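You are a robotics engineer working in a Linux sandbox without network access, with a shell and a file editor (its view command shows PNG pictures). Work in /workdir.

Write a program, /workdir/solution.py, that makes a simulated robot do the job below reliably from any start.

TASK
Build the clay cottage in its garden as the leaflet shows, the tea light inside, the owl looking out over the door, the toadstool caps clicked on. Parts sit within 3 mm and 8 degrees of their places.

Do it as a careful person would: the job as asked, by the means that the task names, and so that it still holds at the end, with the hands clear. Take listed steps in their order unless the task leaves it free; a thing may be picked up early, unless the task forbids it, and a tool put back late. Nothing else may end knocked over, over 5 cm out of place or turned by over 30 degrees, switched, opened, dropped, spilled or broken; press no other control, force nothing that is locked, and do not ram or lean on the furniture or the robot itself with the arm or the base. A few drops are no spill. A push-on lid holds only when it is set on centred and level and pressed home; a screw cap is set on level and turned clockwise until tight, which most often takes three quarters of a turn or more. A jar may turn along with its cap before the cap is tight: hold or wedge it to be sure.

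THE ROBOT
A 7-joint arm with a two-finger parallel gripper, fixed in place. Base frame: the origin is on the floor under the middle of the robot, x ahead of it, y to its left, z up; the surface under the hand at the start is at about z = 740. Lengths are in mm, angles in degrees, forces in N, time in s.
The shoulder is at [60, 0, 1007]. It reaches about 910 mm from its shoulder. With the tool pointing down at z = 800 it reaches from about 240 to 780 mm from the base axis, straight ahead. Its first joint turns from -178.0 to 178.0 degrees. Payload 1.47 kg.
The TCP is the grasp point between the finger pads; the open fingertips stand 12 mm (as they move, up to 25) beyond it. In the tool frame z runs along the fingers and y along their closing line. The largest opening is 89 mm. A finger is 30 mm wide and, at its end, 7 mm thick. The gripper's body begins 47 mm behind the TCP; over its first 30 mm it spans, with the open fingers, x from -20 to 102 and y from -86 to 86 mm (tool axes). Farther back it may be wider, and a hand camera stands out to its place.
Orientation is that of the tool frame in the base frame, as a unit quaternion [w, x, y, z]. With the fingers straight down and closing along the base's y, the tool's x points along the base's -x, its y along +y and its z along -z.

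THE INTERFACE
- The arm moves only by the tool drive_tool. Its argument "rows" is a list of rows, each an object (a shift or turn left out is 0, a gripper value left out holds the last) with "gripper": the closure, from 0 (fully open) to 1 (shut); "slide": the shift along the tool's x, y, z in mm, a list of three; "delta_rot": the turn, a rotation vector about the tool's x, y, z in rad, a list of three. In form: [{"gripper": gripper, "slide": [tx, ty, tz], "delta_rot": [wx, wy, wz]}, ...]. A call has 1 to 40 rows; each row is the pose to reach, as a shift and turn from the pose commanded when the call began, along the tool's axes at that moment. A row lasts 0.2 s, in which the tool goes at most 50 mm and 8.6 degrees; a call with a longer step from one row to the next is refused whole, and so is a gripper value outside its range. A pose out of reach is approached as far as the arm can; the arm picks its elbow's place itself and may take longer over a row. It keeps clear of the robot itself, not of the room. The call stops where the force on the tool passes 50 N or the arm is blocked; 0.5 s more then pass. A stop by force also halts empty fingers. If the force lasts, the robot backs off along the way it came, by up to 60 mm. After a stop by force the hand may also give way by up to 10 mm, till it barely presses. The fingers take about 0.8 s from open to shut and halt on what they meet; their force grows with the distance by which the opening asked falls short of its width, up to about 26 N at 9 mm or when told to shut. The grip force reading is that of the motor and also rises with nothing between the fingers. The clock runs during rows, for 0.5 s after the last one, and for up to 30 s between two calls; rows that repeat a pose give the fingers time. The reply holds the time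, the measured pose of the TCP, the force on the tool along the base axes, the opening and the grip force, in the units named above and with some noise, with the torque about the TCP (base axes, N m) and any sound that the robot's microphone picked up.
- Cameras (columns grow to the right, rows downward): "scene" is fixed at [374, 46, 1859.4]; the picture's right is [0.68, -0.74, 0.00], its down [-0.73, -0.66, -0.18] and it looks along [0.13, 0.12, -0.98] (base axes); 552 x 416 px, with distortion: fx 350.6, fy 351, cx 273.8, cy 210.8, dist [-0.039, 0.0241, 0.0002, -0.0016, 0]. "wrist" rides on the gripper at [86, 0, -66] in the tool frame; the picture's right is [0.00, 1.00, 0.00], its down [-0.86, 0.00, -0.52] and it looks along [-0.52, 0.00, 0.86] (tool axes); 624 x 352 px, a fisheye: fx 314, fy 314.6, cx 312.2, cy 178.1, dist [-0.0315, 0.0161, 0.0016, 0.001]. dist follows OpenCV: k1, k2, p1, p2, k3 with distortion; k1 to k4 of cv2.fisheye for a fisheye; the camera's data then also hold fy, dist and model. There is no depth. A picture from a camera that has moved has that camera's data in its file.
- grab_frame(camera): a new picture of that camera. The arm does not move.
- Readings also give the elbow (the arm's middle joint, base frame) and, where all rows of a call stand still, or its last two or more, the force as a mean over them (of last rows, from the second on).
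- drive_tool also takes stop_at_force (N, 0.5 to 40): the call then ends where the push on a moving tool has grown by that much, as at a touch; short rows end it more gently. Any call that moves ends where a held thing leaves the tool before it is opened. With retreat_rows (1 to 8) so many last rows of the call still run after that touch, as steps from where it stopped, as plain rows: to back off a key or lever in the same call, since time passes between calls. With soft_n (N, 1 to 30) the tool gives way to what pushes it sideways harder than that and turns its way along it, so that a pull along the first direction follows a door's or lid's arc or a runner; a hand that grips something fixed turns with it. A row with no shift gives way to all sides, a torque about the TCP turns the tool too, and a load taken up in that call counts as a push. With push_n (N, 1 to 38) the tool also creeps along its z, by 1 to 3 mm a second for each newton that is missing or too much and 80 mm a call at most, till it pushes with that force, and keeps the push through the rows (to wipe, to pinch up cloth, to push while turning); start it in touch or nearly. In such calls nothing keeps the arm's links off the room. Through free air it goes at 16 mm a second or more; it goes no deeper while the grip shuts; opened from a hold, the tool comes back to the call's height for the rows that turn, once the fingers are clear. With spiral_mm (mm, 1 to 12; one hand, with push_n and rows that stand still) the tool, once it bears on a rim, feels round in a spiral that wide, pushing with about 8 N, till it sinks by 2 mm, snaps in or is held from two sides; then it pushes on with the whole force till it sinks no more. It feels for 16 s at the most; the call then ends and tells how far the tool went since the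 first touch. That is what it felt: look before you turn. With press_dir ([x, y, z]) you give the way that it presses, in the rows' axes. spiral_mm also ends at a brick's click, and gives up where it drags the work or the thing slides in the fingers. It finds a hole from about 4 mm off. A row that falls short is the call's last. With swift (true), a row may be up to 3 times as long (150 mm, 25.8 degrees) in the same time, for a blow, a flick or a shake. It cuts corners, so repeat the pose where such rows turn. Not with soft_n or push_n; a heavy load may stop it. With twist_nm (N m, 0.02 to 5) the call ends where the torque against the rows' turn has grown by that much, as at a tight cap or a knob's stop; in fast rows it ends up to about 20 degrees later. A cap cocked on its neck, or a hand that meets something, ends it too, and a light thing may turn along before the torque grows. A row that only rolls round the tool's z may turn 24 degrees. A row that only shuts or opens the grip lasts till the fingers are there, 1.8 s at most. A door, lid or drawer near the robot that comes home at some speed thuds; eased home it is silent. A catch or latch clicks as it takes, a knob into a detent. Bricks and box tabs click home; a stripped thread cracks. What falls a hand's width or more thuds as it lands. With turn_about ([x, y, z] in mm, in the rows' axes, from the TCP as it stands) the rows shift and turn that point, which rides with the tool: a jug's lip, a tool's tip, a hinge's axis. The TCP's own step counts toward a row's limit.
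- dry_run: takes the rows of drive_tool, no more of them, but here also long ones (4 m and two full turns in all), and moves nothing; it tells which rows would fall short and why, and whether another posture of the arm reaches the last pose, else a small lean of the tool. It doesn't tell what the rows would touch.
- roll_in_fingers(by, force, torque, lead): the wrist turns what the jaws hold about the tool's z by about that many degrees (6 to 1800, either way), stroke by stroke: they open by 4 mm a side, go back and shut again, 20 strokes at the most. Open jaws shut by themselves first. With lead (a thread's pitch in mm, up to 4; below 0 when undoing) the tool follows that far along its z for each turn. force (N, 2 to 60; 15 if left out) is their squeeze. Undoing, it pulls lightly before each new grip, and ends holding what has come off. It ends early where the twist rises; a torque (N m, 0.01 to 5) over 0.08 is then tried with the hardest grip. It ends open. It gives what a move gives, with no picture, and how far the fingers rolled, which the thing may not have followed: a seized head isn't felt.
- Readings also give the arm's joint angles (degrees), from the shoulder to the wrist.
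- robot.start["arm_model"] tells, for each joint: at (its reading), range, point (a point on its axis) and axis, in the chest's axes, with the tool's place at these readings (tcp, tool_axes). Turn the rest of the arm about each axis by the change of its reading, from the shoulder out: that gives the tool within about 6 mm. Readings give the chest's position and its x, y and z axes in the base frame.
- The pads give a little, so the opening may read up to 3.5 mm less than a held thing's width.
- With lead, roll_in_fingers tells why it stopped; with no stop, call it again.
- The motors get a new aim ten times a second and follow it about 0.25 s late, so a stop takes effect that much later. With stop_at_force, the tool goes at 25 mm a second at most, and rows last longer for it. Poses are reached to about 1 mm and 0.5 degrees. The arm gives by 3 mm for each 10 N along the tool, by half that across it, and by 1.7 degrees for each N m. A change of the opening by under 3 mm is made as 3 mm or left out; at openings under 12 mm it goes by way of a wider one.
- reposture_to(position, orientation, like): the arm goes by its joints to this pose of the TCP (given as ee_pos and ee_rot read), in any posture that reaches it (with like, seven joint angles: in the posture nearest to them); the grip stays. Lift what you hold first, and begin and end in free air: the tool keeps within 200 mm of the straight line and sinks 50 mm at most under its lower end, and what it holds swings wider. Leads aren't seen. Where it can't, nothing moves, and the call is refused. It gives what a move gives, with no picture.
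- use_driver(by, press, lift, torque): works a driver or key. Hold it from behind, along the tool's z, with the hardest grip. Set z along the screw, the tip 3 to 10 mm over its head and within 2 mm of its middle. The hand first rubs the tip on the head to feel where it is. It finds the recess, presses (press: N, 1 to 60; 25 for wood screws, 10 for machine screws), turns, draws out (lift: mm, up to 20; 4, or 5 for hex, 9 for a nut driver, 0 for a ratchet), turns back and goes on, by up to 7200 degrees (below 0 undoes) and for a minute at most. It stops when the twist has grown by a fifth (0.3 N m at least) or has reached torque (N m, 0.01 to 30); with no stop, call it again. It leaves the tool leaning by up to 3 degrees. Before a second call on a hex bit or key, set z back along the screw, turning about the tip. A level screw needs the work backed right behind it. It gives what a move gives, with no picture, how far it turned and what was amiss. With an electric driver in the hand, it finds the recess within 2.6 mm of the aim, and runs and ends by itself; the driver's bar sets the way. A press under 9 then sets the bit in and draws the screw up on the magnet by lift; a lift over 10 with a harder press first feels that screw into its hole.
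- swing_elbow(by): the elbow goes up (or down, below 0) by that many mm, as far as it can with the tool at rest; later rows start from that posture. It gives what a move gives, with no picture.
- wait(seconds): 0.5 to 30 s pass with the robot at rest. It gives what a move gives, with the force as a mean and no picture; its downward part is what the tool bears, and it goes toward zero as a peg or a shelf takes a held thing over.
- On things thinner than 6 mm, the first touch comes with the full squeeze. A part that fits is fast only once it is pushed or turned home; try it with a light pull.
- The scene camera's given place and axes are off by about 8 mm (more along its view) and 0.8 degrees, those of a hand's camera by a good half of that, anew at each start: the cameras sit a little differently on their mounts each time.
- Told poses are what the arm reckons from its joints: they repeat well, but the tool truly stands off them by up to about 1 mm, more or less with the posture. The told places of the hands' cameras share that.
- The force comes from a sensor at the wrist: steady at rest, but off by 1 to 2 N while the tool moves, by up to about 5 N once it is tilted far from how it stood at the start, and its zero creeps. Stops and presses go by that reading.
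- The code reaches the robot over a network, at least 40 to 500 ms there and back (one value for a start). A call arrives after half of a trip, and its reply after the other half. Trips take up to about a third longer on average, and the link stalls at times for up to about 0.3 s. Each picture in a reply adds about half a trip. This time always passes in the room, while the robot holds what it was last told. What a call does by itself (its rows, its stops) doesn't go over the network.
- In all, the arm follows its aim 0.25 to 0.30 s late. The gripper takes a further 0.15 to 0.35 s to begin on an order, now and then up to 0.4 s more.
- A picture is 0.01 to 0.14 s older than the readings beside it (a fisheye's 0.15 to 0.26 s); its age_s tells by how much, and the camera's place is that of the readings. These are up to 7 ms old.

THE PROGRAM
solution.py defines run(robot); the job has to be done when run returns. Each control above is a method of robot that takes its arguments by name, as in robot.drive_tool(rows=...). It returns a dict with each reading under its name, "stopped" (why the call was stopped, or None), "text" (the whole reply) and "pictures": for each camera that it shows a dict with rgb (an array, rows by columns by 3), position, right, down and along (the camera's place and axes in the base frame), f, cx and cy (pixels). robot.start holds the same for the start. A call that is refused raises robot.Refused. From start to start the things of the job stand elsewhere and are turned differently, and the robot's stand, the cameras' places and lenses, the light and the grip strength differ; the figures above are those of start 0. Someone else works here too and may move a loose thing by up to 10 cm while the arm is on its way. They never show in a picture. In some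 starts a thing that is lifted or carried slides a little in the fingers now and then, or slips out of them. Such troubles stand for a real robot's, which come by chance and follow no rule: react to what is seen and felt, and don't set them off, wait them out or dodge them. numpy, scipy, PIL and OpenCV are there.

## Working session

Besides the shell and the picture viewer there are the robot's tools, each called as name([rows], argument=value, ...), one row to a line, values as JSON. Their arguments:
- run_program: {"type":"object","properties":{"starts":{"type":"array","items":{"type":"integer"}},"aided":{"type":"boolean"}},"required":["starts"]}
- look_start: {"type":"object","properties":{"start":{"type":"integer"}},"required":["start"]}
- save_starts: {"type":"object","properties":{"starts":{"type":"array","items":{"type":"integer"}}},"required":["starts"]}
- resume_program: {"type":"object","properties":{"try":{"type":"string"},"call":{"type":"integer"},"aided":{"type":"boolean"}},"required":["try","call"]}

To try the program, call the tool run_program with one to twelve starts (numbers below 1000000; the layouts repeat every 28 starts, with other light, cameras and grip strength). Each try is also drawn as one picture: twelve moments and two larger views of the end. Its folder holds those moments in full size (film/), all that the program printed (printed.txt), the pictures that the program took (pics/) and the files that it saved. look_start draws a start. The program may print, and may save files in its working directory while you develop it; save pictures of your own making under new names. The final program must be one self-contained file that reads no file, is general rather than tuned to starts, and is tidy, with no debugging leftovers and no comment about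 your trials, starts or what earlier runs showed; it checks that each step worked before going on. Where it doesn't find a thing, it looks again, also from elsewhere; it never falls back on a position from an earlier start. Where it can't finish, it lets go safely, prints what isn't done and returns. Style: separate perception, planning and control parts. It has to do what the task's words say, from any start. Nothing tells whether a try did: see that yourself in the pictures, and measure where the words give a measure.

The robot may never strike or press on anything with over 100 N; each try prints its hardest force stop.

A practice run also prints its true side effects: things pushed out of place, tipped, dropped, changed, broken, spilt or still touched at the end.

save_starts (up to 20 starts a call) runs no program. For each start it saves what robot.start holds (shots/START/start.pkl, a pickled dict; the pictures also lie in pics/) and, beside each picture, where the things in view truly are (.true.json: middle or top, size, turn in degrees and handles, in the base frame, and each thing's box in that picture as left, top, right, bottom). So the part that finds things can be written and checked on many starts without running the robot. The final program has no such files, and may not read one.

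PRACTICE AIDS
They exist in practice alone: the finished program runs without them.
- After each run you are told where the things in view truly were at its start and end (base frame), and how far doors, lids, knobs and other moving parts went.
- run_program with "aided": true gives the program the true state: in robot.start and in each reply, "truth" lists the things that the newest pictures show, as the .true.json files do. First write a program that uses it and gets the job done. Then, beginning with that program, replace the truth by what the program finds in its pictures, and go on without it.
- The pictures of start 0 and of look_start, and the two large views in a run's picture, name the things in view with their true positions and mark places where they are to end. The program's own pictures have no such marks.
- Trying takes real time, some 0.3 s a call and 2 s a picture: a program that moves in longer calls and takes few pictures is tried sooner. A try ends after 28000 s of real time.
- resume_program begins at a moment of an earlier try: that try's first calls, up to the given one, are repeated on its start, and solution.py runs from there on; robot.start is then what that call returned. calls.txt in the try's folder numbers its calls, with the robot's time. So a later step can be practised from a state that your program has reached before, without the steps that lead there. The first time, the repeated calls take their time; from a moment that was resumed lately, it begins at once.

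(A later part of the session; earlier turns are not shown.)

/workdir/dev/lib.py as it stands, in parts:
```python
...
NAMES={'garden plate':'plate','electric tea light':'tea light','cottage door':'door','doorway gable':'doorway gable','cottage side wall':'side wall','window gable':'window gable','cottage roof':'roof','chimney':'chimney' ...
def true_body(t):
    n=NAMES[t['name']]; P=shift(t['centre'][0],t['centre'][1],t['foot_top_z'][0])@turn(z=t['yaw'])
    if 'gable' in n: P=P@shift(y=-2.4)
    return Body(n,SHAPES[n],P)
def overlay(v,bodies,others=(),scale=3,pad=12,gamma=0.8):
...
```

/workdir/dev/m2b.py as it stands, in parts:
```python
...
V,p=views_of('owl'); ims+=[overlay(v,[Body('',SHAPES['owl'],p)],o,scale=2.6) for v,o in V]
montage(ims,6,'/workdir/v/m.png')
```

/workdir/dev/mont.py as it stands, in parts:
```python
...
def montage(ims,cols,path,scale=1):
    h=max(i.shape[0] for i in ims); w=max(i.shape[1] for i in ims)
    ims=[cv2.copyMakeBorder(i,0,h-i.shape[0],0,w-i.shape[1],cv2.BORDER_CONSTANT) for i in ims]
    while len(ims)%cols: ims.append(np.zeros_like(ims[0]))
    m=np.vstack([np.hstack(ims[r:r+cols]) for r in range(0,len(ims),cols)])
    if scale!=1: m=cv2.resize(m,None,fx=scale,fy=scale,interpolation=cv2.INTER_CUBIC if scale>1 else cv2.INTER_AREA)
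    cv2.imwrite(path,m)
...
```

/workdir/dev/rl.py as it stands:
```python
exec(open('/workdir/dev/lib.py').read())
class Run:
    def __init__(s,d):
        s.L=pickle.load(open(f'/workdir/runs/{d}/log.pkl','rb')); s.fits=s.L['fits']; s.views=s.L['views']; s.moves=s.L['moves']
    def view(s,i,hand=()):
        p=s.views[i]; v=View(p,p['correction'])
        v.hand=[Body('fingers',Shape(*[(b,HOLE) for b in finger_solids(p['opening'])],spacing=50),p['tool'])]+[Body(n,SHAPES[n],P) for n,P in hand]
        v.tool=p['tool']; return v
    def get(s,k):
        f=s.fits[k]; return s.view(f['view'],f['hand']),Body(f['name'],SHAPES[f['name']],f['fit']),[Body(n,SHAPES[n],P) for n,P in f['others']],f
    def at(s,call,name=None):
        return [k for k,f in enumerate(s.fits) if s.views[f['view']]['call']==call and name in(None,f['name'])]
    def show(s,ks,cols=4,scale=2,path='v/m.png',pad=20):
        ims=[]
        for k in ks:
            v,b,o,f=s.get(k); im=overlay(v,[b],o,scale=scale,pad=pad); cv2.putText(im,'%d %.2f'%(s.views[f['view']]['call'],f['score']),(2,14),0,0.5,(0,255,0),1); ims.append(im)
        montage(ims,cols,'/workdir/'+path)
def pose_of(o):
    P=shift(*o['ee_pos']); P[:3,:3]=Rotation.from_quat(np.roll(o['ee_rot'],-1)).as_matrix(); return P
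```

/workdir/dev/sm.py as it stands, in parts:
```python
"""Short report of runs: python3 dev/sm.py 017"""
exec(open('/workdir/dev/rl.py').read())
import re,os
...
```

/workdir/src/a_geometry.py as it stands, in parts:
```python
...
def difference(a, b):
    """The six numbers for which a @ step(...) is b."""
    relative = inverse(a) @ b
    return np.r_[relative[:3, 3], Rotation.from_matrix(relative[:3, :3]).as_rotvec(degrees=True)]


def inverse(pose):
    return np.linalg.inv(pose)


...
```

run_program(starts=[112,113,114,115,116,117,118,134], aided=true)

```text
start 112: the program ran to its end; ended at 888 s after 445 calls; force stops 0; side effects: none; picture: runs/017_start112/film.png
truly, at the start (base frame, mm): garden plate middle [498.0, 326.0, 780.0], turned 26.0 degrees; electric tea light middle [602.0, 162.0, 758.0], turned -57.0 degrees; cottage door middle [246.0, 338.0, 773.0], turned -41.0 degrees; doorway gable middle [349.0, 458.0, 802.0], turned -41.0 degrees; cottage side wall middle [279.0, 377.0, 782.0], turned -41.0 degrees; window gable middle [383.0, 497.0, 802.0], turned -41.0 degrees; cottage side wall middle [313.0, 417.0, 782.0], turned -41.0 degrees; cottage roof middle [810.0, 111.0, 783.0], turned 22.0 degrees; chimney middle [547.0, -36.0, 759.0], turned 55.0 degrees; chimney pot middle [787.0, -15.0, 748.0], turned 135.0 degrees; little owl middle [646.0, 118.0, 759.0], turned 44.0 degrees; large fir tier middle [227.0, 505.0, 750.0], turned 134.0 degrees; medium fir tier middle [259.0, 627.0, 750.0], turned -105.0 degrees; small fir tier middle [404.0, 584.0, 757.0], turned 67.0 degrees; picket fence middle [655.0, -106.0, 759.0], turned -159.0 degrees; picket fence middle [514.0, 80.0, 759.0], turned 165.0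 degrees
truly, at the end (base frame, mm): garden plate middle [498.0, 327.0, 780.0], turned 26.0 degrees; cottage door middle [468.0, 292.0, 771.0], turned -154.0 degrees; doorway gable middle [467.0, 294.0, 800.0], turned 25.0 degrees; cottage roof middle [450.0, 330.0, 841.0], turned 25.0 degrees; chimney middle [465.0, 297.0, 894.0], turned 115.0 degrees; chimney pot middle [465.0, 297.0, 913.0], turned -179.0 degrees; little owl middle [434.0, 363.0, 894.0], turned -155.0 degrees; large fir tier middle [545.0, 396.0, 780.0], turned 92.0 degrees; medium fir tier middle [544.0, 395.0, 800.0], turned -143.0 degrees; small fir tier middle [544.0, 395.0, 827.0], turned 40.0 degrees; picket fence middle [478.0, 235.0, 763.0], turned -154.0 degrees; picket fence middle [555.0, 272.0, 763.0], turned 26.0 degrees; toadstool cap middle [591.0, 355.0, 781.0], turned -129.0 degrees; toadstool cap middle [555.0, 329.0, 781.0], turned -83.0 degrees; slab holder middle [313.0, 416.0, 747.0], turned -41.0 degrees
owl: the owl is not where it was
The cottage and its garden are built.

start 113: the program ran to its end; ended at 1522 s after 648 calls; force stops 0; side effects: none; picture: runs/017_start113/film.png
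truly, at the start (base frame, mm): garden plate middle [410.0, 351.0, 780.0], turned -44.0 degrees; electric tea light middle [604.0, 355.0, 758.0], turned 139.0 degrees; cottage door middle [194.0, 536.0, 773.0], turned -63.0 degrees; doorway gable middle [334.0, 609.0, 802.0], turned -63.0 degrees; cottage side wall middle [240.0, 560.0, 782.0], turned -63.0 degrees; window gable middle [380.0, 633.0, 802.0], turned -63.0 degrees; cottage side wall middle [286.0, 584.0, 782.0], turned -63.0 degrees; cottage roof middle [674.0, 41.0, 783.0], turned -31.0 degrees; chimney middle [654.0, 276.0, 759.0], turned 113.0 degrees; chimney pot middle [251.0, 283.0, 748.0], turned -88.0 degrees; little owl middle [658.0, 201.0, 759.0], turned 3.0 degrees; large fir tier middle [48.0, 585.0, 750.0], turned -61.0 degrees; medium fir tier middle [205.0, 350.0, 750.0], turned -139.0 degrees; small fir tier middle [85.0, 489.0, 757.0], turned -33.0 degrees; picket fence middle [565.0, 75.0, 759.0], turned -140.0 degrees; picket fence middle [643.0, -87.0, 759.0], turned -71.0 degrees
truly, at the end (base frame, mm): garden plate middle [412.0, 351.0, 780.0], turned -43.0 degrees; cottage door middle [369.0, 366.0, 771.0], turned -44.0 degrees; doorway gable middle [370.0, 368.0, 800.0], turned -43.0 degrees; cottage roof middle [398.0, 397.0, 841.0], turned -43.0 degrees; chimney middle [374.0, 371.0, 894.0], turned 136.0 degrees; chimney pot middle [374.0, 372.0, 913.0], turned -81.0 degrees; little owl middle [423.0, 424.0, 894.0], turned 136.0 degrees; large fir tier middle [493.0, 332.0, 780.0], turned 168.0 degrees; medium fir tier middle [492.0, 332.0, 800.0], turned -165.0 degrees; small fir tier middle [493.0, 332.0, 827.0], turned -85.0 degrees; picket fence middle [381.0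, 277.0, 763.0], turned 137.0 degrees; picket fence middle [319.0, 336.0, 763.0], turned 137.0 degrees; toadstool cap middle [434.0, 299.0, 781.0], turned 31.0 degrees; toadstool cap middle [472.0, 275.0, 781.0], turned 112.0 degrees
door: the door is not where it was
door: the door is not where it was
door: the door is not where it was
doorway gable: it does not go in
The cottage and its garden are built.

start 114: the program ran to its end; ended at 1540 s after 701 calls; force stops 0; side effects: none; picture: runs/017_start114/film.png
truly, at the start (base frame, mm): garden plate middle [410.0, 308.0, 780.0], turned -55.0 degrees; electric tea light middle [553.0, 146.0, 758.0], turned 102.0 degrees; cottage door middle [230.0, 406.0, 773.0], turned -32.0 degrees; doorway gable middle [313.0, 541.0, 802.0], turned -32.0 degrees; cottage side wall middle [257.0, 450.0, 782.0], turned -32.0 degrees; window gable middle [341.0, 585.0, 802.0], turned -32.0 degrees; cottage side wall middle [285.0, 494.0, 782.0], turned -32.0 degrees; cottage roof middle [671.0, 340.0, 783.0], turned -46.0 degrees; chimney middle [488.0, 127.0, 759.0], turned -156.0 degrees; chimney pot middle [747.0, 238.0, 748.0], turned -104.0 degrees; little owl middle [546.0, 8.0, 759.0], turned -160.0 degrees; large fir tier middle [464.0, 599.0, 750.0], turned 34.0 degrees; medium fir tier middle [148.0, 539.0, 750.0], turned -172.0 degrees; small fir tier middle [513.0, 513.0, 757.0], turned -102.0 degrees; picket fence middle [653.0, 129.0, 759.0], turned 9.0 degrees; picket fence middle [545.0, 73.0, 759.0], turned 135.0 degrees
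truly, at the end (base frame, mm): garden plate middle [410.0, 308.0, 780.0], turned -55.0 degrees; cottage roof middle [406.0, 355.0, 841.0], turned -55.0 degrees; chimney middle [376.0, 334.0, 894.0], turned -55.0 degrees; chimney pot middle [376.0, 334.0, 913.0], turned -74.0 degrees; little owl middle [435.0, 376.0, 894.0], turned 125.0 degrees; large fir tier middle [486.0, 272.0, 780.0], turned 172.0 degrees; medium fir tier middle [485.0, 273.0, 800.0], turned 138.0 degrees; small fir tier middle [486.0, 272.0, 827.0], turned -153.0 degrees; picket fence middle [317.0, 314.0, 763.0], turned 124.0 degrees; picket fence middle [365.0, 243.0, 763.0], turned 125.0 degrees; toadstool cap middle [422.0, 253.0, 781.0], turned -114.0 degrees; toadstool cap middle [453.0, 221.0, 781.0], turned 60.0 degrees; slab holder middle [284.0, 493.0, 747.0], turned -32.0 degrees
door: the door is not where it was
door: the door is not where it was
window gable: it does not go in
window gable: it does not go in
window gable: the window gable is not where it was
The cottage and its garden are built.

start 115: the program ran to its end; ended at 1057 s after 505 calls; force stops 1, the hardest at 50 N; side effects: none; picture: runs/017_start115/film.png
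truly, at the start (base frame, mm): garden plate middle [546.0, 345.0, 780.0], turned -162.0 degrees; electric tea light middle [587.0, 65.0, 758.0], turned 13.0 degrees; cottage door middle [264.0, 397.0, 773.0], turned -49.0 degrees; doorway gable middle [383.0, 502.0, 802.0], turned -49.0 degrees; cottage side wall middle [303.0, 432.0, 782.0], turned -49.0 degrees; window gable middle [422.0, 537.0, 802.0], turned -49.0 degrees; cottage side wall middle [342.0, 466.0, 782.0], turned -49.0 degrees; cottage roof middle [793.0, 206.0, 783.0], turned -130.0 degrees; chimney middle [629.0, 8.0, 759.0], turned -147.0 degrees; chimney pot middle [708.0, 128.0, 748.0], turned -4.0 degrees; little owl middle [661.0, 74.0, 759.0], turned -27.0 degrees; large fir tier middle [179.0, 392.0, 750.0], turned 133.0 degrees; medium fir tier middle [206.0, 568.0, 750.0], turned 13.0 degrees; small fir tier middle [314.0, 593.0, 757.0], turned -156.0 degrees; picket fence middle [497.0, 44.0, 759.0], turned -151.0 degrees; picket fence middle [628.0, -76.0, 759.0], turned 19.0 degrees
truly, at the end (base frame, mm): garden plate middle [546.0, 345.0, 780.0], turned -162.0 degrees; doorway gable middle [581.0, 373.0, 800.0], turned -162.0 degrees; window gable middle [606.0, 298.0, 800.0], turned 18.0 degrees; cottage side wall middle [556.0, 323.0, 780.0], turned -72.0 degrees; cottage roof middle [594.0, 335.0, 841.0], turned 18.0 degrees; chimney middle [606.0, 300.0, 894.0], turned -162.0 degrees; chimney pot middle [606.0, 300.0, 913.0], turned 19.0 degrees; little owl middle [583.0, 369.0, 894.0], turned -161.0 degrees; large fir tier middle [491.0, 283.0, 780.0], turned -137.0 degrees; medium fir tier middle [492.0, 283.0, 800.0], turned 19.0 degrees; small fir tier middle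 [491.0, 283.0, 827.0], turned -146.0 degrees; picket fence middle [497.0, 406.0, 763.0], turned 19.0 degrees; picket fence middle [577.0, 434.0, 763.0], turned -161.0 degrees; toadstool cap middle [490.0, 350.0, 781.0], turned -74.0 degrees; toadstool cap middle [450.0, 328.0, 781.0], turned -104.0 degrees; slab holder middle [341.0, 466.0, 747.0], turned -49.0 degrees
door: the door is not where it was
large tier: it is not between the fingers
The cottage and its garden are built.

start 116: the program ran to its end; ended at 997 s after 466 calls; force stops 0; side effects: none; picture: runs/017_start116/film.png
truly, at the start (base frame, mm): garden plate middle [592.0, 328.0, 780.0], turned 48.0 degrees; electric tea light middle [635.0, -4.0, 758.0], turned 66.0 degrees; cottage door middle [299.0, 301.0, 773.0], turned -45.0 degrees; doorway gable middle [411.0, 414.0, 802.0], turned -45.0 degrees; cottage side wall middle [336.0, 338.0, 782.0], turned -45.0 degrees; window gable middle [448.0, 451.0, 802.0], turned -45.0 degrees; cottage side wall middle [372.0, 375.0, 782.0], turned -45.0 degrees; cottage roof middle [761.0, 146.0, 783.0], turned -48.0 degrees; chimney middle [825.0, 218.0, 759.0], turned -106.0 degrees; chimney pot middle [680.0, 198.0, 748.0], turned 169.0 degrees; little owl middle [726.0, 270.0, 759.0], turned -68.0 degrees; large fir tier middle [401.0, 208.0, 750.0], turned 13.0 degrees; medium fir tier middle [380.0, 534.0, 750.0], turned -168.0 degrees; small fir tier middle [191.0, 428.0, 757.0], turned 13.0 degrees; picket fence middle [493.0, 175.0, 759.0], turned 7.0 degrees; picket fence middle [879.0, 157.0, 759.0], turned 140.0 degrees
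truly, at the end (base frame, mm): garden plate middle [593.0, 328.0, 780.0], turned 48.0 degrees; cottage roof middle [547.0, 313.0, 841.0], turned -132.0 degrees; chimney middle [522.0, 337.0, 894.0], turned -42.0 degrees; chimney pot middle [522.0, 337.0, 913.0], turned -178.0 degrees; little owl middle [574.0, 289.0, 894.0], turned 48.0 degrees; large fir tier middle [611.0, 409.0, 780.0], turned 59.0 degrees; medium fir tier middle [610.0, 410.0, 800.0], turned 162.0 degrees; small fir tier middle [610.0, 409.0, 827.0], turned -34.0 degrees; picket fence middle [609.0, 235.0, 763.0], turned 48.0 degrees; picket fence middle [666.0, 299.0, 763.0], turned -132.0 degrees; toadstool cap middle [644.0, 352.0, 781.0], turned 7.0 degrees; toadstool cap middle [667.0, 390.0, 781.0], turned -133.0 degrees; slab holder middle [372.0, 375.0, 747.0], turned -45.0 degrees
medium tier: the arm was stopped (stopped in row 6: the held thing left the tool; the commanded pose is now the measured one)
The cottage and its garden are built.

start 117: the program ran to its end; ended at 1021 s after 472 calls; force stops 0; side effects: none; picture: runs/017_start117/film.png
truly, at the start (base frame, mm): garden plate middle [451.0, 350.0, 780.0], turned -42.0 degrees; electric tea light middle [340.0, 254.0, 758.0], turned -22.0 degrees; cottage door middle [272.0, 437.0, 773.0], turned -42.0 degrees; doorway gable middle [377.0, 555.0, 802.0], turned -42.0 degrees; cottage side wall middle [307.0, 476.0, 782.0], turned -42.0 degrees; window gable middle [412.0, 594.0, 802.0], turned -42.0 degrees; cottage side wall middle [341.0, 515.0, 782.0], turned -42.0 degrees; cottage roof middle [695.0, 284.0, 783.0], turned -153.0 degrees; chimney middle [707.0, 47.0, 759.0], turned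 -37.0 degrees; chimney pot middle [544.0, 193.0, 748.0], turned -71.0 degrees; little owl middle [755.0, 183.0, 759.0], turned -116.0 degrees; large fir tier middle [127.0, 560.0, 750.0], turned 98.0 degrees; medium fir tier middle [205.0, 516.0, 750.0], turned -55.0 degrees; small fir tier middle [530.0, 514.0, 757.0], turned -72.0 degrees; picket fence middle [625.0, 199.0, 759.0], turned -63.0 degrees; picket fence middle [896.0, 197.0, 759.0], turned -163.0 degrees
truly, at the end (base frame, mm): garden plate middle [451.0, 350.0, 780.0], turned -42.0 degrees; cottage door middle [409.0, 364.0, 771.0], turned 138.0 degrees; doorway gable middle [410.0, 366.0, 800.0], turned -42.0 degrees; cottage roof middle [437.0, 396.0, 841.0], turned -42.0 degrees; chimney middle [413.0, 370.0, 894.0], turned 48.0 degrees; chimney pot middle [414.0, 370.0, 913.0], turned -41.0 degrees; little owl middle [461.0, 423.0, 894.0], turned 138.0 degrees; large fir tier middle [534.0, 333.0, 780.0], turned -47.0 degrees; medium fir tier middle [533.0, 334.0, 800.0], turned -94.0 degrees; small fir tier middle [533.0, 334.0, 827.0], turned -69.0 degrees; picket fence middle [359.0, 334.0, 763.0], turned 138.0 degrees; picket fence middle [423.0, 276.0, 763.0], turned -41.0 degrees; toadstool cap middle [514.0, 275.0, 781.0], turned -101.0 degrees; toadstool cap middle [475.0, 299.0, 781.0], turned 62.0 degrees
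The cottage and its garden are built.

start 118: the program ran to its end; ended at 1184 s after 511 calls; force stops 0; side effects: none; picture: runs/017_start118/film.png
truly, at the start (base frame, mm): garden plate middle [468.0, 374.0, 780.0], turned -50.0 degrees; electric tea light middle [638.0, 125.0, 758.0], turned 119.0 degrees; cottage door middle [227.0, 414.0, 773.0], turned -36.0 degrees; doorway gable middle [321.0, 541.0, 802.0], turned -36.0 degrees; cottage side wall middle [258.0, 456.0, 782.0], turned -36.0 degrees; window gable middle [351.0, 583.0, 802.0], turned -36.0 degrees; cottage side wall middle [288.0, 498.0, 782.0], turned -36.0 degrees; cottage roof middle [761.0, 307.0, 783.0], turned -59.0 degrees; chimney middle [430.0, 198.0, 759.0], turned -46.0 degrees; chimney pot middle [864.0, 192.0, 748.0], turned 14.0 degrees; little owl middle [794.0, 37.0, 759.0], turned -42.0 degrees; large fir tier middle [319.0, 774.0, 750.0], turned -61.0 degrees; medium fir tier middle [245.0, 660.0, 750.0], turned 81.0 degrees; small fir tier middle [139.0, 526.0, 757.0], turned -125.0 degrees; picket fence middle [580.0, 205.0, 759.0], turned -51.0 degrees; picket fence middle [627.0, 22.0, 759.0], turned 91.0 degrees
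truly, at the end (base frame, mm): garden plate middle [468.0, 374.0, 780.0], turned -50.0 degrees; cottage door middle [427.0, 395.0, 771.0], turned -50.0 degrees; doorway gable middle [429.0, 396.0, 800.0], turned -50.0 degrees; cottage roof middle [460.0, 422.0, 841.0], turned -50.0 degrees; chimney middle [433.0, 399.0, 894.0], turned -50.0 degrees; chimney pot middle [434.0, 400.0, 913.0], turned 45.0 degrees; little owl middle [488.0, 446.0, 894.0], turned 128.0 degrees; large fir tier middle [546.0, 346.0, 780.0], turned -19.0 degrees; medium fir tier middle [547.0, 346.0, 800.0], turned 49.0 degrees; small fir tier middle [546.0, 346.0, 827.0], turned -173.0 degrees; picket fence middle [429.0, 306.0, 763.0], turned -50.0 degrees; picket fence middle [374.0, 372.0, 763.0], turned -50.0 degrees; toadstool cap middle [484.0, 320.0, 781.0], turned 82.0 degrees; toadstool cap middle [518.0, 291.0, 781.0], turned -46.0 degrees; slab holder middle [288.0, 497.0, 747.0], turned -36.0 degrees
door: the door is not where it was
door: the door is not where it was
The cottage and its garden are built.

start 134: the program ran to its end; ended at 1087 s after 486 calls; force stops 0; side effects: none; picture: runs/017_start134/film.png
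truly, at the start (base frame, mm): garden plate middle [461.0, 468.0, 780.0], turned -170.0 degrees; electric tea light middle [757.0, 310.0, 758.0], turned -75.0 degrees; cottage door middle [225.0, 515.0, 773.0], turned -35.0 degrees; doorway gable middle [316.0, 644.0, 802.0], turned -35.0 degrees; cottage side wall middle [255.0, 557.0, 782.0], turned -35.0 degrees; window gable middle [346.0, 687.0, 802.0], turned -35.0 degrees; cottage side wall middle [285.0, 600.0, 782.0], turned -35.0 degrees; cottage roof middle [626.0, 298.0, 783.0], turned -42.0 degrees; chimney middle [366.0, 259.0, 759.0], turned 140.0 degrees; chimney pot middle [639.0, 58.0, 748.0], turned -86.0 degrees; little owl middle [714.0, 81.0, 759.0], turned -30.0 degrees; large fir tier middle [14.0, 626.0, 750.0], turned -141.0 degrees; medium fir tier middle [157.0, 730.0, 750.0], turned 149.0 degrees; small fir tier middle [253.0, 697.0, 757.0], turned 133.0 degrees; picket fence middle [579.0, 101.0, 759.0], turned -49.0 degrees; picket fence middle [697.0, 188.0, 759.0], turned 37.0 degrees
truly, at the end (base frame, mm): garden plate middle [460.0, 469.0, 780.0], turned -170.0 degrees; electric tea light middle [507.0, 453.0, 762.0], turned -62.0 degrees; cottage door middle [499.0, 494.0, 771.0], turned -170.0 degrees; doorway gable middle [499.0, 491.0, 800.0], turned -171.0 degrees; cottage side wall middle [545.0, 459.0, 780.0], turned -80.0 degrees; window gable middle [512.0, 413.0, 800.0], turned 10.0 degrees; cottage side wall middle [286.0, 603.0, 782.0], turned -33.0 degrees; cottage roof middle [626.0, 298.0, 783.0], turned -42.0 degrees; chimney middle [366.0, 259.0, 759.0], turned 140.0 degrees; chimney pot middle [639.0, 58.0, 748.0], turned -86.0 degrees; little owl middle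 [714.0, 81.0, 759.0], turned -30.0 degrees; large fir tier middle [14.0, 626.0, 750.0], turned -141.0 degrees; medium fir tier middle [157.0, 730.0, 750.0], turned 149.0 degrees; small fir tier middle [253.0, 697.0, 757.0], turned 133.0 degrees; picket fence middle [579.0, 101.0, 759.0], turned -49.0 degrees; picket fence middle [697.0, 188.0, 759.0], turned 37.0 degrees
side wall: it does not go in
side wall: it does not go in
side wall: it does not go in
side wall: it has slipped
side wall: the side wall is not where it was
side wall: the side wall is not where it was
Stopped: the side wall could not be put in its place. Not done: side wall, roof, owl, chimney, chimney pot, large tier, medium tier, small tier, cap, cap, fence, fence.
```

```bash
cd /workdir && python3 dev/sm.py 017 2>&1 | cut -c1-200
```

```text
017_start112 probes 1,1,1,1,1,1,1,0,1,1,1,1,1,1,1,1,2,1 p26 p14  cpu 47 s
     [66] door 1.2 w: slide [ 0.24  0.03  6.8  -0.05  0.07  0.  ] 0.62 0.89 APPLIED
     [109] window gab: slide [ 0.55  0.05  5.85  0.03 -0.75 -0.01] 0.4 0.65 APPLIED
     [191] owl 1.3 w : TROUBLE the owl is not where it was
     [436] fence 1.4 : slide [ 0.26  0.15  2.59 -0.03  0.53  0.01] 0.09 0.42 APPLIED
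     true slide 66 door [1.3 0.8 6.3] tilt 1
     true slide 87 doorway gable [-0.1  1.9 -0.4] tilt 0
     true slide 109 window gable [1.2 1.5 5.7] tilt 1
     true slide 221 owl [-2.9 -0.   0.1] tilt 0
     true slide 436 fence [ 1.2 -0.7  3.3] tilt 0
017_start113 probes 2,0,0,0,1,31,1,1,3,1,1,1,2,1,1,1,5,1,1,3,10 rack[0.4, 0.24] p26 p14  cpu 67 s
     [62] door 1.3 w: TROUBLE the door is not where it was
     [90] door 1.3 w: TROUBLE the door is not where it was
     [117] door 1.3 w: TROUBLE the door is not where it was
     [233] doorway ga: TROUBLE it does not go in
     [238] doorway ga: slide [ 0.15  0.2   4.74 -0.03 -0.1   0.01] 0.3 0.62 APPLIED
     [369] roof 0.1 w: slide [ 0.01  0.01  4.48  0.12 -0.11 -0.04] 0.34 0.87 APPLIED
     [522] small tier: NOT SEEN SEATED
     true slide 172 doorway gable [ 0.3 -0.6  5.6] tilt 0
     true slide 238 doorway gable [-0.2 -0.4  6.1] tilt 0
     true slide 297 window gable [ 2.3  0.3 -0.2] tilt 0
     true slide 369 roof [1.6 0.4 4.9] tilt 1
     true slide 389 owl [-1.3 -1.3  0.2] tilt 0
     true slide 594 fence [ 1.4 -1.  -0.5] tilt 0
     true slide 620 fence [ 1.5  0.2 -0.1] tilt 0
017_start114 probes 1,0,0,1,1,31,31,0,1,1,1,1,1,1,1,1,1,1,1,1,2,1 plate[0.52] rack[0.52, 0.21] p26 p14  cpu 58 s
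     [59] door 1.4 w: TROUBLE the door is not where it was
     [85] door 1.4 w: TROUBLE the door is not where it was
     [218] window gab: TROUBLE it does not go in
     [324] window gab: TROUBLE it does not go in
     [329] window gab: slide [-0.11  0.24  2.34 -0.03 -2.89  0.01] 0.29 0.49 APPLIED
     [356] window gab: TROUBLE the window gable is not where it was
     [518] chimney po: slide [-0.31  0.34  0.54 -0.02 -1.42  0.  ] 0.43 0.6 APPLIED
     [539] large tier: slide [-1.11  0.13  1.12 -0.04 -1.41  0.  ] 0.46 0.69 APPLIED
     true slide 388 window gable [-1.3  1.5  0.1] tilt 0
     true slide 411 side wall [1.8 0.3 0.2] tilt 0
017_start115 probes 2,0,5,3,7,1,2,1,1,1,1,0,1,1,1,1,1,1,2 plate[0.52] rack[0.48, 0.13] p26 p26!  cpu 47 s
     [44] tea light : slide [-1.2  -0.01  1.1   0.01 -0.4   0.  ] 0.42 0.61 APPLIED
     [63] door 1.2 w: TROUBLE the door is not where it was
     [309] large tier: TROUBLE it is not between the fingers
017_start116 probes 1,1,2,1,1,1,1,1,2,1,6,0,1,1,1,1,1,1 rack[0.51, 0.16] p26 p26  cpu 44 s
     [292] medium tie: TROUBLE the arm was stopped (stopped in row 6: the held thing left the tool; the commanded pose is now the mea
017_start117 probes 9,1,1,1,1,1,1,1,1,1,1,1,1,1,1,14,10 rack[0.46, 0.15] p14 p14  cpu 39 s
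     [41] tea light : slide [-1.06 -0.02  5.67  0.01  0.2   0.  ] 0.04 0.63 APPLIED
     [230] chimney 0.: slide [-0.6   0.08  3.06  0.03  0.21 -0.  ] 0.33 0.66 APPLIED
     true slide 41 tea light [ 0.  -0.   4.3] tilt 0
     true slide 230 chimney [-0.4  0.4  3.6] tilt 0
     true slide 395 fence [1.4 0.2 0.8] tilt 0
017_start118 probes 1,0,0,1,1,1,13,1,1,1,1,1,1,1,5,1,1,1,4 rack[0.52] p26 p26  cpu 48 s
     [60] door 1.4 w: TROUBLE the door is not where it was
     [86] door 1.4 w: TROUBLE the door is not where it was
     [159] window gab: slide [1.9  0.15 6.21 0.06 4.25 0.01] 0.27 0.75 APPLIED
     [333] large tier: slide [ 0.65  0.21 -1.07  0.01  0.26  0.  ] 0.59 0.84 APPLIED
     true slide 159 window gable [1.5 0.5 0.1] tilt 0
     true slide 270 owl [-1.5 -0.9  0. ] tilt 0
017_start134 probes 1,3,1,1,1,31,83,0,0 rack[0.44]  cpu 42 s
     [66] door 1.3 w: slide [-0.09  0.09  2.22  0.05  0.22 -0.  ] 0.71 0.99 APPLIED
     [113] window gab: slide [ 1.26  0.72  8.42 -0.11  0.12  0.01] 0.15 0.61 APPLIED
     [158] side wall : slide [-0.39  0.82  2.31  0.05 -3.05  0.01] 0.33 0.59 APPLIED
     [218] side wall : TROUBLE it does not go in
     [223] side wall : slide [-0.19  0.74  2.25 -0.02 -2.81  0.01] 0.17 0.35 APPLIED
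     [258] side wall : slide [ 0.    0.86 -0.57 -0.09 -0.98  0.03] 0.06 0.51 APPLIED
     [319] side wall : TROUBLE it does not go in
     [384] side wall : TROUBLE it does not go in
     [388] side wall : slide [-0.18  0.81  3.49 -0.02 -3.24  0.02] 0.04 0.14 APPLIED
     [436] side wall : TROUBLE it has slipped
     [461] side wall : TROUBLE the side wall is not where it was
     [484] side wall : TROUBLE the side wall is not where it was
     true slide 66 door [-1.2  0.2  2.3] tilt 0
     true slide 113 window gable [ 0.7  0.9 10.2] tilt 1
     true slide 223 side wall [-0.2 -0.2 -0.4] tilt 3
     true slide 258 side wall [-1.5  1.  15.7] tilt 2
     true slide 324 side wall [-1.4  0.7 16.3] tilt 0
     true slide 388 side wall [-1.8 -3.4 15.8] tilt 7
```

```bash
cd /workdir && for s in 113 114 118; do echo $s; sed -n '/== door 1/,/TROUBLE/p' runs/017_start$s/notes.txt | head -14 | cut -c1-120; done; sed -n '/== door 1/,/TROUBLE/p' runs/017_start115/notes.txt | head -8 | cut -c1-120
cat > /tmp/q5.py <<'E'
exec(open('/workdir/dev/rl.py').read())
ims=[]
for s in (113,114,115,118):
    R=Run(f'017_start{s}')
    ks=[k for k,f in enumerate(R.fits) if f['name']=='rack'][:2]
    for k in ks:
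        v,b,o,f=R.get(k); im=overlay(v,[b]+[x for x in o if x.name=='door'],[x for x in o if x.name!='door'],scale=1.5,pad=20); cv2.putText(im,'%d %.2f'%(R.views[f['view']]['call'],f['score']),(2,14),0,0.5,(0,255,0),1); ims.append(im)
montage(ims,4,'/workdir/v/m.png')
E
python3 /tmp/q5.py
```

```text
113
[50] == door 1.3 w 13 lean 0 tip 0  [1.3]
[54]   fit rack [ 0.82  1.39  0.    0.   -0.    1.12] 0.24 357
[58]   fit rack [ 0.64  0.45  0.    0.   -0.    0.81] 0.19 349
[62]   fit rack [ 0.59 -0.31  0.02  0.   -0.   -0.12] 0.27 239
[62] TROUBLE the door is not where it was
[77] == door 1.3 w 13 lean 0 tip 0  [1.3]
[82]   fit rack [0.87 1.73 0.   0.   0.   1.22] 0.26 340
[86]   fit rack [ 0.79  0.31  0.01  0.   -0.    0.71] 0.16 343
[90]   fit rack [ 0.69 -0.2   0.01  0.   -0.   -0.17] 0.2 237
[90] TROUBLE the door is not where it was
[106] == door 1.3 w 13 lean 0 tip 0  [1.3]
[109]   fit rack [ 0.28  2.45  0.    0.   -0.   -0.1 ] 0.26 325
[113]   fit rack [ 0.6   0.2   0.    0.   -0.    0.74] 0.16 346
[117]   fit rack [ 0.31 -0.25  0.02  0.   -0.   -0.21] 0.28 237
114
[49] == door 1.4 w 13 lean 0 tip 0  [1.4]
[53]   fit rack [-0.61 -0.81  0.    0.   -0.    0.01] 0.41 377
[53]   fit door [-0.  0. -0. -0.  0. -0.] 0.0 120
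[55]   fit rack [ 0.5  -2.18 -0.   -0.   -0.   -0.03] 0.29 240
[59]   fit rack [ 0.8   0.01 -0.   -0.   -0.    0.11] 0.27 338
[59] TROUBLE the door is not where it was
[74] == door 1.4 w 13 lean 0 tip 0  [1.4]
[79]   fit rack [-0.22  0.96  0.02  0.   -0.    0.01] 0.44 409
[79]   fit door [-0.01  0.02 -0.   -0.   -0.   -0.  ] 0.02 120
[81]   fit rack [ 0.17 -1.77  0.   -0.    0.   -0.1 ] 0.29 241
[85]   fit rack [ 0.13  0.06  0.    0.   -0.   -0.17] 0.25 345
[85] TROUBLE the door is not where it was
[101] == door 1.4 w 13 lean 0 tip 0  [1.4]
[104]   fit rack [ 0.    0.23  0.01  0.    0.   -0.04] 0.56 389
118
[50] == door 1.4 w 13 lean 0 tip 0  [1.4]
[54]   fit rack [-0.49  1.48 -0.   -0.   -0.   -0.19] 0.35 316
[54]   fit door [-0.  0.  0. -0.  0. -0.] 0.0 120
[56]   fit rack [ 0.05 -1.9  -0.01 -0.   -0.    0.12] 0.29 221
[60]   fit rack [ 1.42 -0.39 -0.   -0.    0.    0.5 ] 0.26 336
[60] TROUBLE the door is not where it was
[75] == door 1.4 w 13 lean 0 tip 0  [1.4]
[80]   fit rack [-0.78  0.71  0.01  0.   -0.   -0.2 ] 0.45 386
[80]   fit door [-0.  0. -0.  0.  0. -0.] 0.0 120
[82]   fit rack [ 0.19 -0.03 -0.01 -0.   -0.    0.01] 0.35 255
[86]   fit rack [ 0.97 -0.09  0.    0.    0.    0.33] 0.24 343
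[86] TROUBLE the door is not where it was
[102] == door 1.4 w 13 lean 0 tip 0  [1.4]
[105]   fit rack [0.02 0.62 0.01 0.   0.   0.08] 0.64 400
[53] == door 1.2 w 13 lean 0 tip 0  [1.2]
[57]   fit rack [-0.2   2.35  0.    0.    0.   -0.03] 0.33 303
[59]   fit rack [-0.16  0.23 -0.   -0.    0.   -0.11] 0.27 265
[63]   fit rack [-1.64 -0.58 -0.   -0.   -0.    0.33] 0.18 320
[63] TROUBLE the door is not where it was
[78] == door 1.2 w 13 lean 0 tip 0  [1.2]
[83]   fit rack [ 0.36  0.23  0.02  0.   -0.    0.1 ] 0.54 371
[83]   fit door [-0.39 -0.24 -0.    0.   -0.    0.  ] 0.87 120
```

View /workdir/v/m.png

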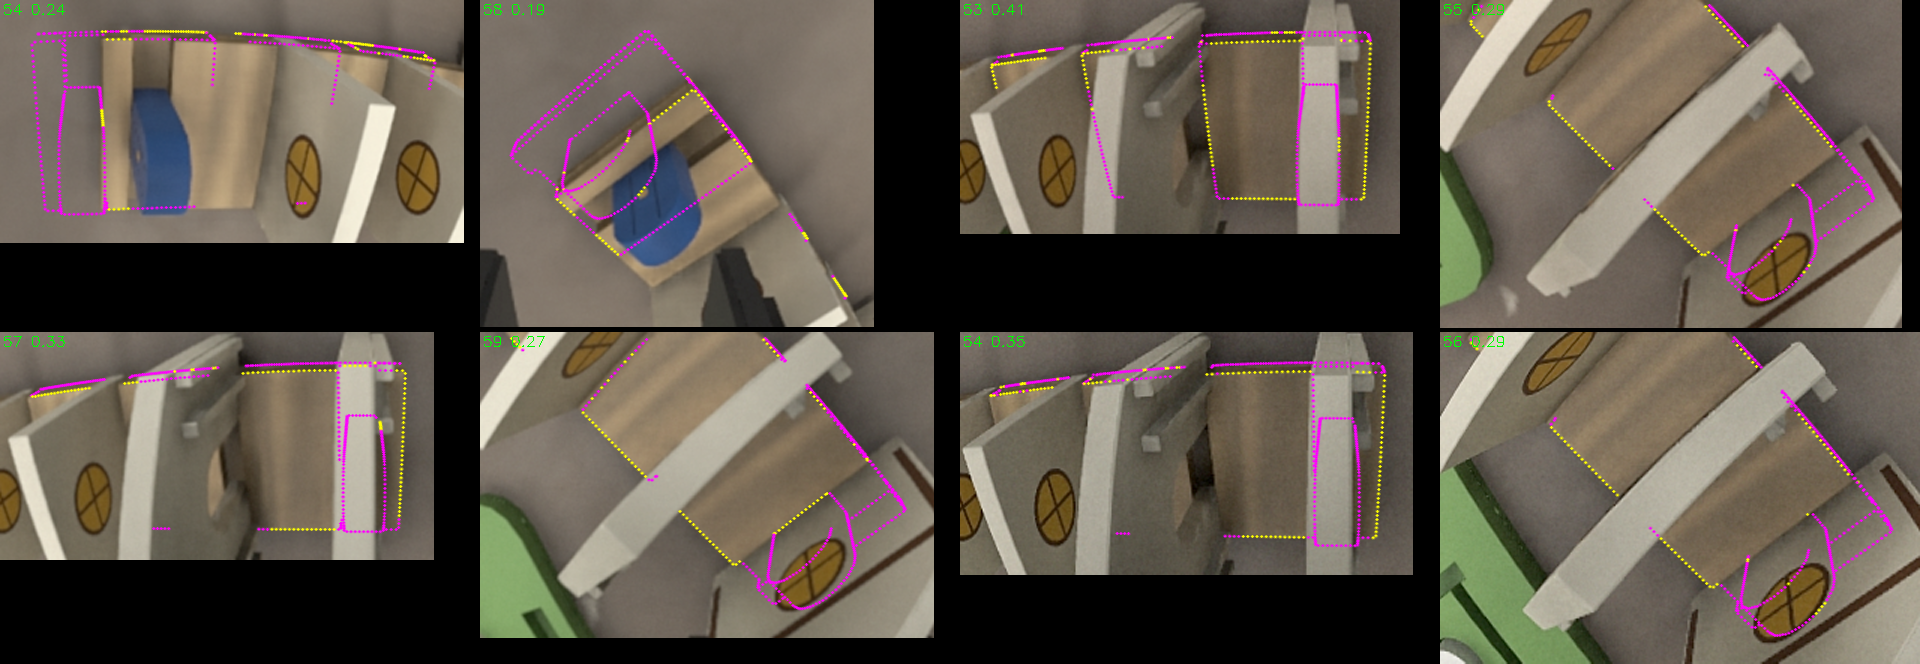

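```bash
cd /workdir && cat > /tmp/q6.py <<'E'
exec(open('/workdir/dev/rl.py').read())
ims=[]
for s,c in ((113,172),(114,157),(118,159),(134,158)):
    R=Run(f'017_start{s}')
    ks=[k for k,f in enumerate(R.fits) if f['frame'] is not None]
    k1=min([k for k in ks if R.fits[k]['spans'] is not None],key=lambda k:abs(R.views[R.fits[k]['view']]['call']-c))
    k0=max(k for k in ks if k<k1-1)
    for k in (k0,k1):
        v,b,o,f=R.get(k); im=overlay(v,[b],o,scale=2,pad=30); cv2.putText(im,'%d %d %.2f'%(s,R.views[f['view']]['call'],f['score']),(2,14),0,0.5,(0,255,0),1); ims.append(im)
montage(ims,8,'/workdir/v/m.png')
E
python3 /tmp/q6.py; grep -A9 "gripped" runs/017_start114/notes.txt | sed -n '/^\[15/p;/^\[16/p' | cut -c1-140; sed -n '/== side wall/,$p' runs/017_start134/notes.txt | grep -v "fit plate" | sed -n '14,34p' | cut -c1-140
```

```text
[152] gripped 8.8 9 [-0.1 -0.2  0.4] [-0.06  0.26 -0.05 -0.06 -0.08 -0.04]
[153]   fit window gable [-0.78  0.66  0.01 -0.01 -0.07  0.  ] 0.39 130
[158]   fit window gable [-0.03  0.11 -0.   -0.01 -0.01  0.01] 0.61 130
[158]   fit window gable [-1.15  0.06 -2.38  0.01 -0.34  0.  ] 0.79 130
[158] slide [-1.15  0.06 -2.38  0.01 -0.34  0.  ] 0.61 0.79 
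[158]   fit plate [-0.1  -0.06  0.   -0.   -0.   -0.02] 0.91 438
[160] lower [0. 0. 0.] [-0.12 -0.49 10.67  0.02 -0.04 -0.02] [-0.2 -0.2  0.6] stopped in row 9: 
[162] lower [0.  0.2 0. ] [-0.11 -0.13 10.97  0.02 -0.04 -0.02] [ 0.  -0.1  0.5] stopped in row 8: 
[164] lower [0.   0.4  0.25] [ 0.45 -0.02 10.97  0.02 -0.04  0.13] [ 0.1 -0.1  0.7] stopped in row 8: 
[166] lower [-0.2  0.6  0. ] [-0.35  0.41 10.67  0.02 -0.04 -0.02] [-0.2 -0.3  0.5] stopped in row 7: 
[147]   fit rack [ 0.11 -0.11  0.15  0.01 -0.    0.14] 0.71 724
[147]   fit side wall [-0.3   0.25 -0.   -0.   -0.   -0.01] 0.81 111
[150]   fit side wall [ 0.02  0.15 -0.02 -0.   -0.   -0.05] 0.65 145
[152] gripped 9.1 9 [ 0.3 -0.3  0.2] [ 0.02  0.27  0.   -0.    0.   -0.11]
[153]   fit side wall [-0.2  -0.13  0.03  0.01 -0.03 -0.  ] 0.25 85
[158]   fit side wall [ 0.    0.16  0.   -0.01 -0.01  0.01] 0.33 81
[158]   fit side wall [-0.39  0.82  2.31  0.05 -3.05  0.01] 0.59 98
[158] slide [-0.39  0.82  2.31  0.05 -3.05  0.01] 0.33 0.59 APPLIED
[160] lower [0. 0. 0.] [-0.68 -0.24 77.73 -0.1   0.02 -0.15] [-0.7 -1.   0.2] stopped in row 15 
[162] lower [0.2 0.  0. ] [-0.05 -0.6  77.43 -0.24  0.2  -0.06] [-0.3 -0.7  0. ] stopped in row 8: 
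[164] lower [0.2 0.2 0. ] [-0.1  -0.88 77.13 -0.24  0.2   0.1 ] [-0.8 -0.8 -0.1] stopped in row 8: 
[166] lower [0.2 0.2 0. ] [ 0.18 -0.37 77.64 -0.38  0.38  0.11] [-0.4 -0.7 -0.3] stopped in row 8: 
[168] lower [0.  0.4 0. ] [-0.82 -0.45 77.53 -0.31  0.13  0.27] [-0.2 -0.8 -0.4] stopped in row 8: 
[170] lower [0.  0.4 0. ] [-0.92 -0.27 77.84  0.07  0.01 -0.07] [-0.7 -0.8 -0.1] stopped in row 8: 
[172] lower [0.  0.4 0. ] [ 0.3  -0.88 77.24  0.07  0.01 -0.07] [-0.8 -0.7  0.1] stopped in row 9: 
[174] lower [0.  0.4 0. ] [-1.25 -0.64 77.24  0.1   0.34  0.09] [ 0.  -0.9 -0.4] stopped in row 9: 
[176] lower [0.  0.4 0. ] [-0.87 -0.51 77.44 -0.07  0.19  0.26] [-0.5 -0.8 -0.4] stopped in row 9: 
[178] lower [0.  0.4 0. ] [ 0.34 -0.44 77.04 -0.14  0.28  0.19] [-0.8 -1.  -0.2] stopped in row 10 
[180] lower [0.  0.4 0. ] [-0.93  0.27 77.44 -0.29  0.29  0.43] [-0.2 -0.9 -0.4] stopped in row 9: 
[182] lower [0.2 0.4 0. ] [-1.54 -0.52 77.14  0.03  0.42  0.09] [-0.3 -0.7 -0.1] stopped in row 10 
[184] lower [0.2 0.4 0. ] [-1.11 -0.55 77.04 -0.29  0.45  0.19] [-0.7 -0.9 -0.4] stopped in row 11 
```

View /workdir/v/m.png

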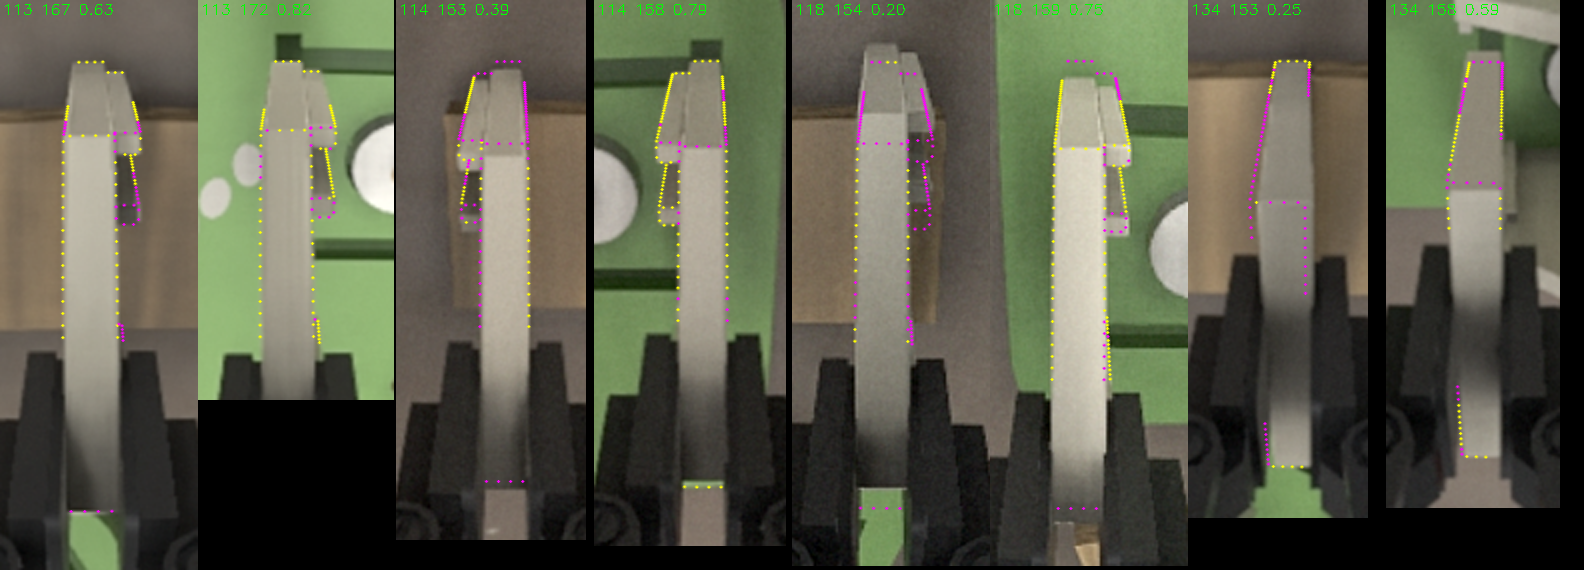

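```bash
cd /workdir && cat > /tmp/q7.py <<'E'
exec(open('/workdir/dev/rl.py').read())
ims=[]
for s,c in ((114,150),(118,150)):
    R=Run(f'017_start{s}')
    for k,f in enumerate(R.fits):
        call=R.views[f['view']]['call']
        if f['frame'] is None and 100<call<c+3 and f['name'] in('rack','window gable','doorway gable','door'):
            T=[t for t in R.views[f['view']]['truth'] if NAMES.get(t['name'],t['name'])==f['name']]
            print(s,call,f['name'],round(f['score'],2),difference(f['pose'],f['fit'])[[0,1,5]], T and f['name']!='rack' and (inverse(f['fit'])@true_body(T[0]).pose)[:3,3])
            if call>c-12 and f['name'] in('rack','window gable'):
                v,b,o,f=R.get(k); im=overlay(v,[b],o,scale=2,pad=20); cv2.putText(im,'%d %d %.2f'%(s,call,f['score']),(2,14),0,0.5,(0,255,0),1); ims.append(im)
montage(ims,3,'/workdir/v/m.png')
E
python3 /tmp/q7.py
```

```text
114 104 rack 0.56 [ 0.    0.23 -0.04] []
114 104 door 0.85 [-0.3  -0.07  0.  ] [ 0.02  0.31 -0.78]
114 107 door 0.86 [ 0.   -0.05 -0.01] [ 0.02  0.36 -0.73]
114 122 door 0.91 [-0.16  0.37  0.12] [ 0.53  0.13 -0.44]
114 122 door 0.82 [ 0.02  0.18 -0.01] [ 0.34  0.31 -0.05]
114 125 rack 0.59 [-0.24 -0.43 -0.09] []
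114 125 doorway gable 0.69 [-0.29  0.07 -0.  ] [-0.02  0.66 -0.54]
114 128 doorway gable 0.71 [-0.13  0.1  -0.11] [ 0.12  0.57 -0.46]
114 144 doorway gable 0.88 [ 0.54  0.49 -0.14] [-0.67  0.57  0.21]
114 144 doorway gable 0.87 [-0.02  0.51 -0.11] [-0.12  0.55 -0.04]
114 147 rack 0.68 [-0.19 -0.26  0.07] []
114 147 window gable 0.46 [-0.13 -0.31 -0.01] [-3.45  1.06 -0.44]
114 150 window gable 0.45 [-0.13 -0.28 -0.01] [-3.32  1.34 -0.41]
118 105 rack 0.64 [0.02 0.62 0.08] []
118 105 door 0.86 [-0.16 -0.11  0.  ] [ 0.37 -0.17 -0.62]
118 108 door 0.85 [-0.08 -0.09  0.  ] [ 0.45 -0.07 -0.53]
118 123 door 0.9 [-1.12 -0.08 -0.34] [ 1.31  0.01 -0.92]
118 123 door 0.9 [ 0.03  0.41 -0.02] [ 0.16 -0.5  -0.12]
118 126 rack 0.73 [-0.23 -0.55 -0.06] []
118 126 doorway gable 0.67 [-0.22  0.1  -0.  ] [ 0.07 -0.01 -0.43]
118 129 doorway gable 0.69 [-0.07  0.22 -0.03] [ 0.13 -0.24 -0.45]
118 145 doorway gable 0.89 [-0.13  0.21  0.1 ] [ 0.92 -0.55 -0.05]
118 145 doorway gable 0.88 [-0.09  0.26  0.04] [ 0.87 -0.6  -0.05]
118 148 rack 0.69 [0.29 0.07 0.03] []
118 148 window gable 0.44 [-0.01 -0.07  0.  ] [-5.12  0.36 -0.41]
118 151 window gable 0.4 [-0.04 -0.22 -0.05] [-5.08  0.57 -0.41]
```

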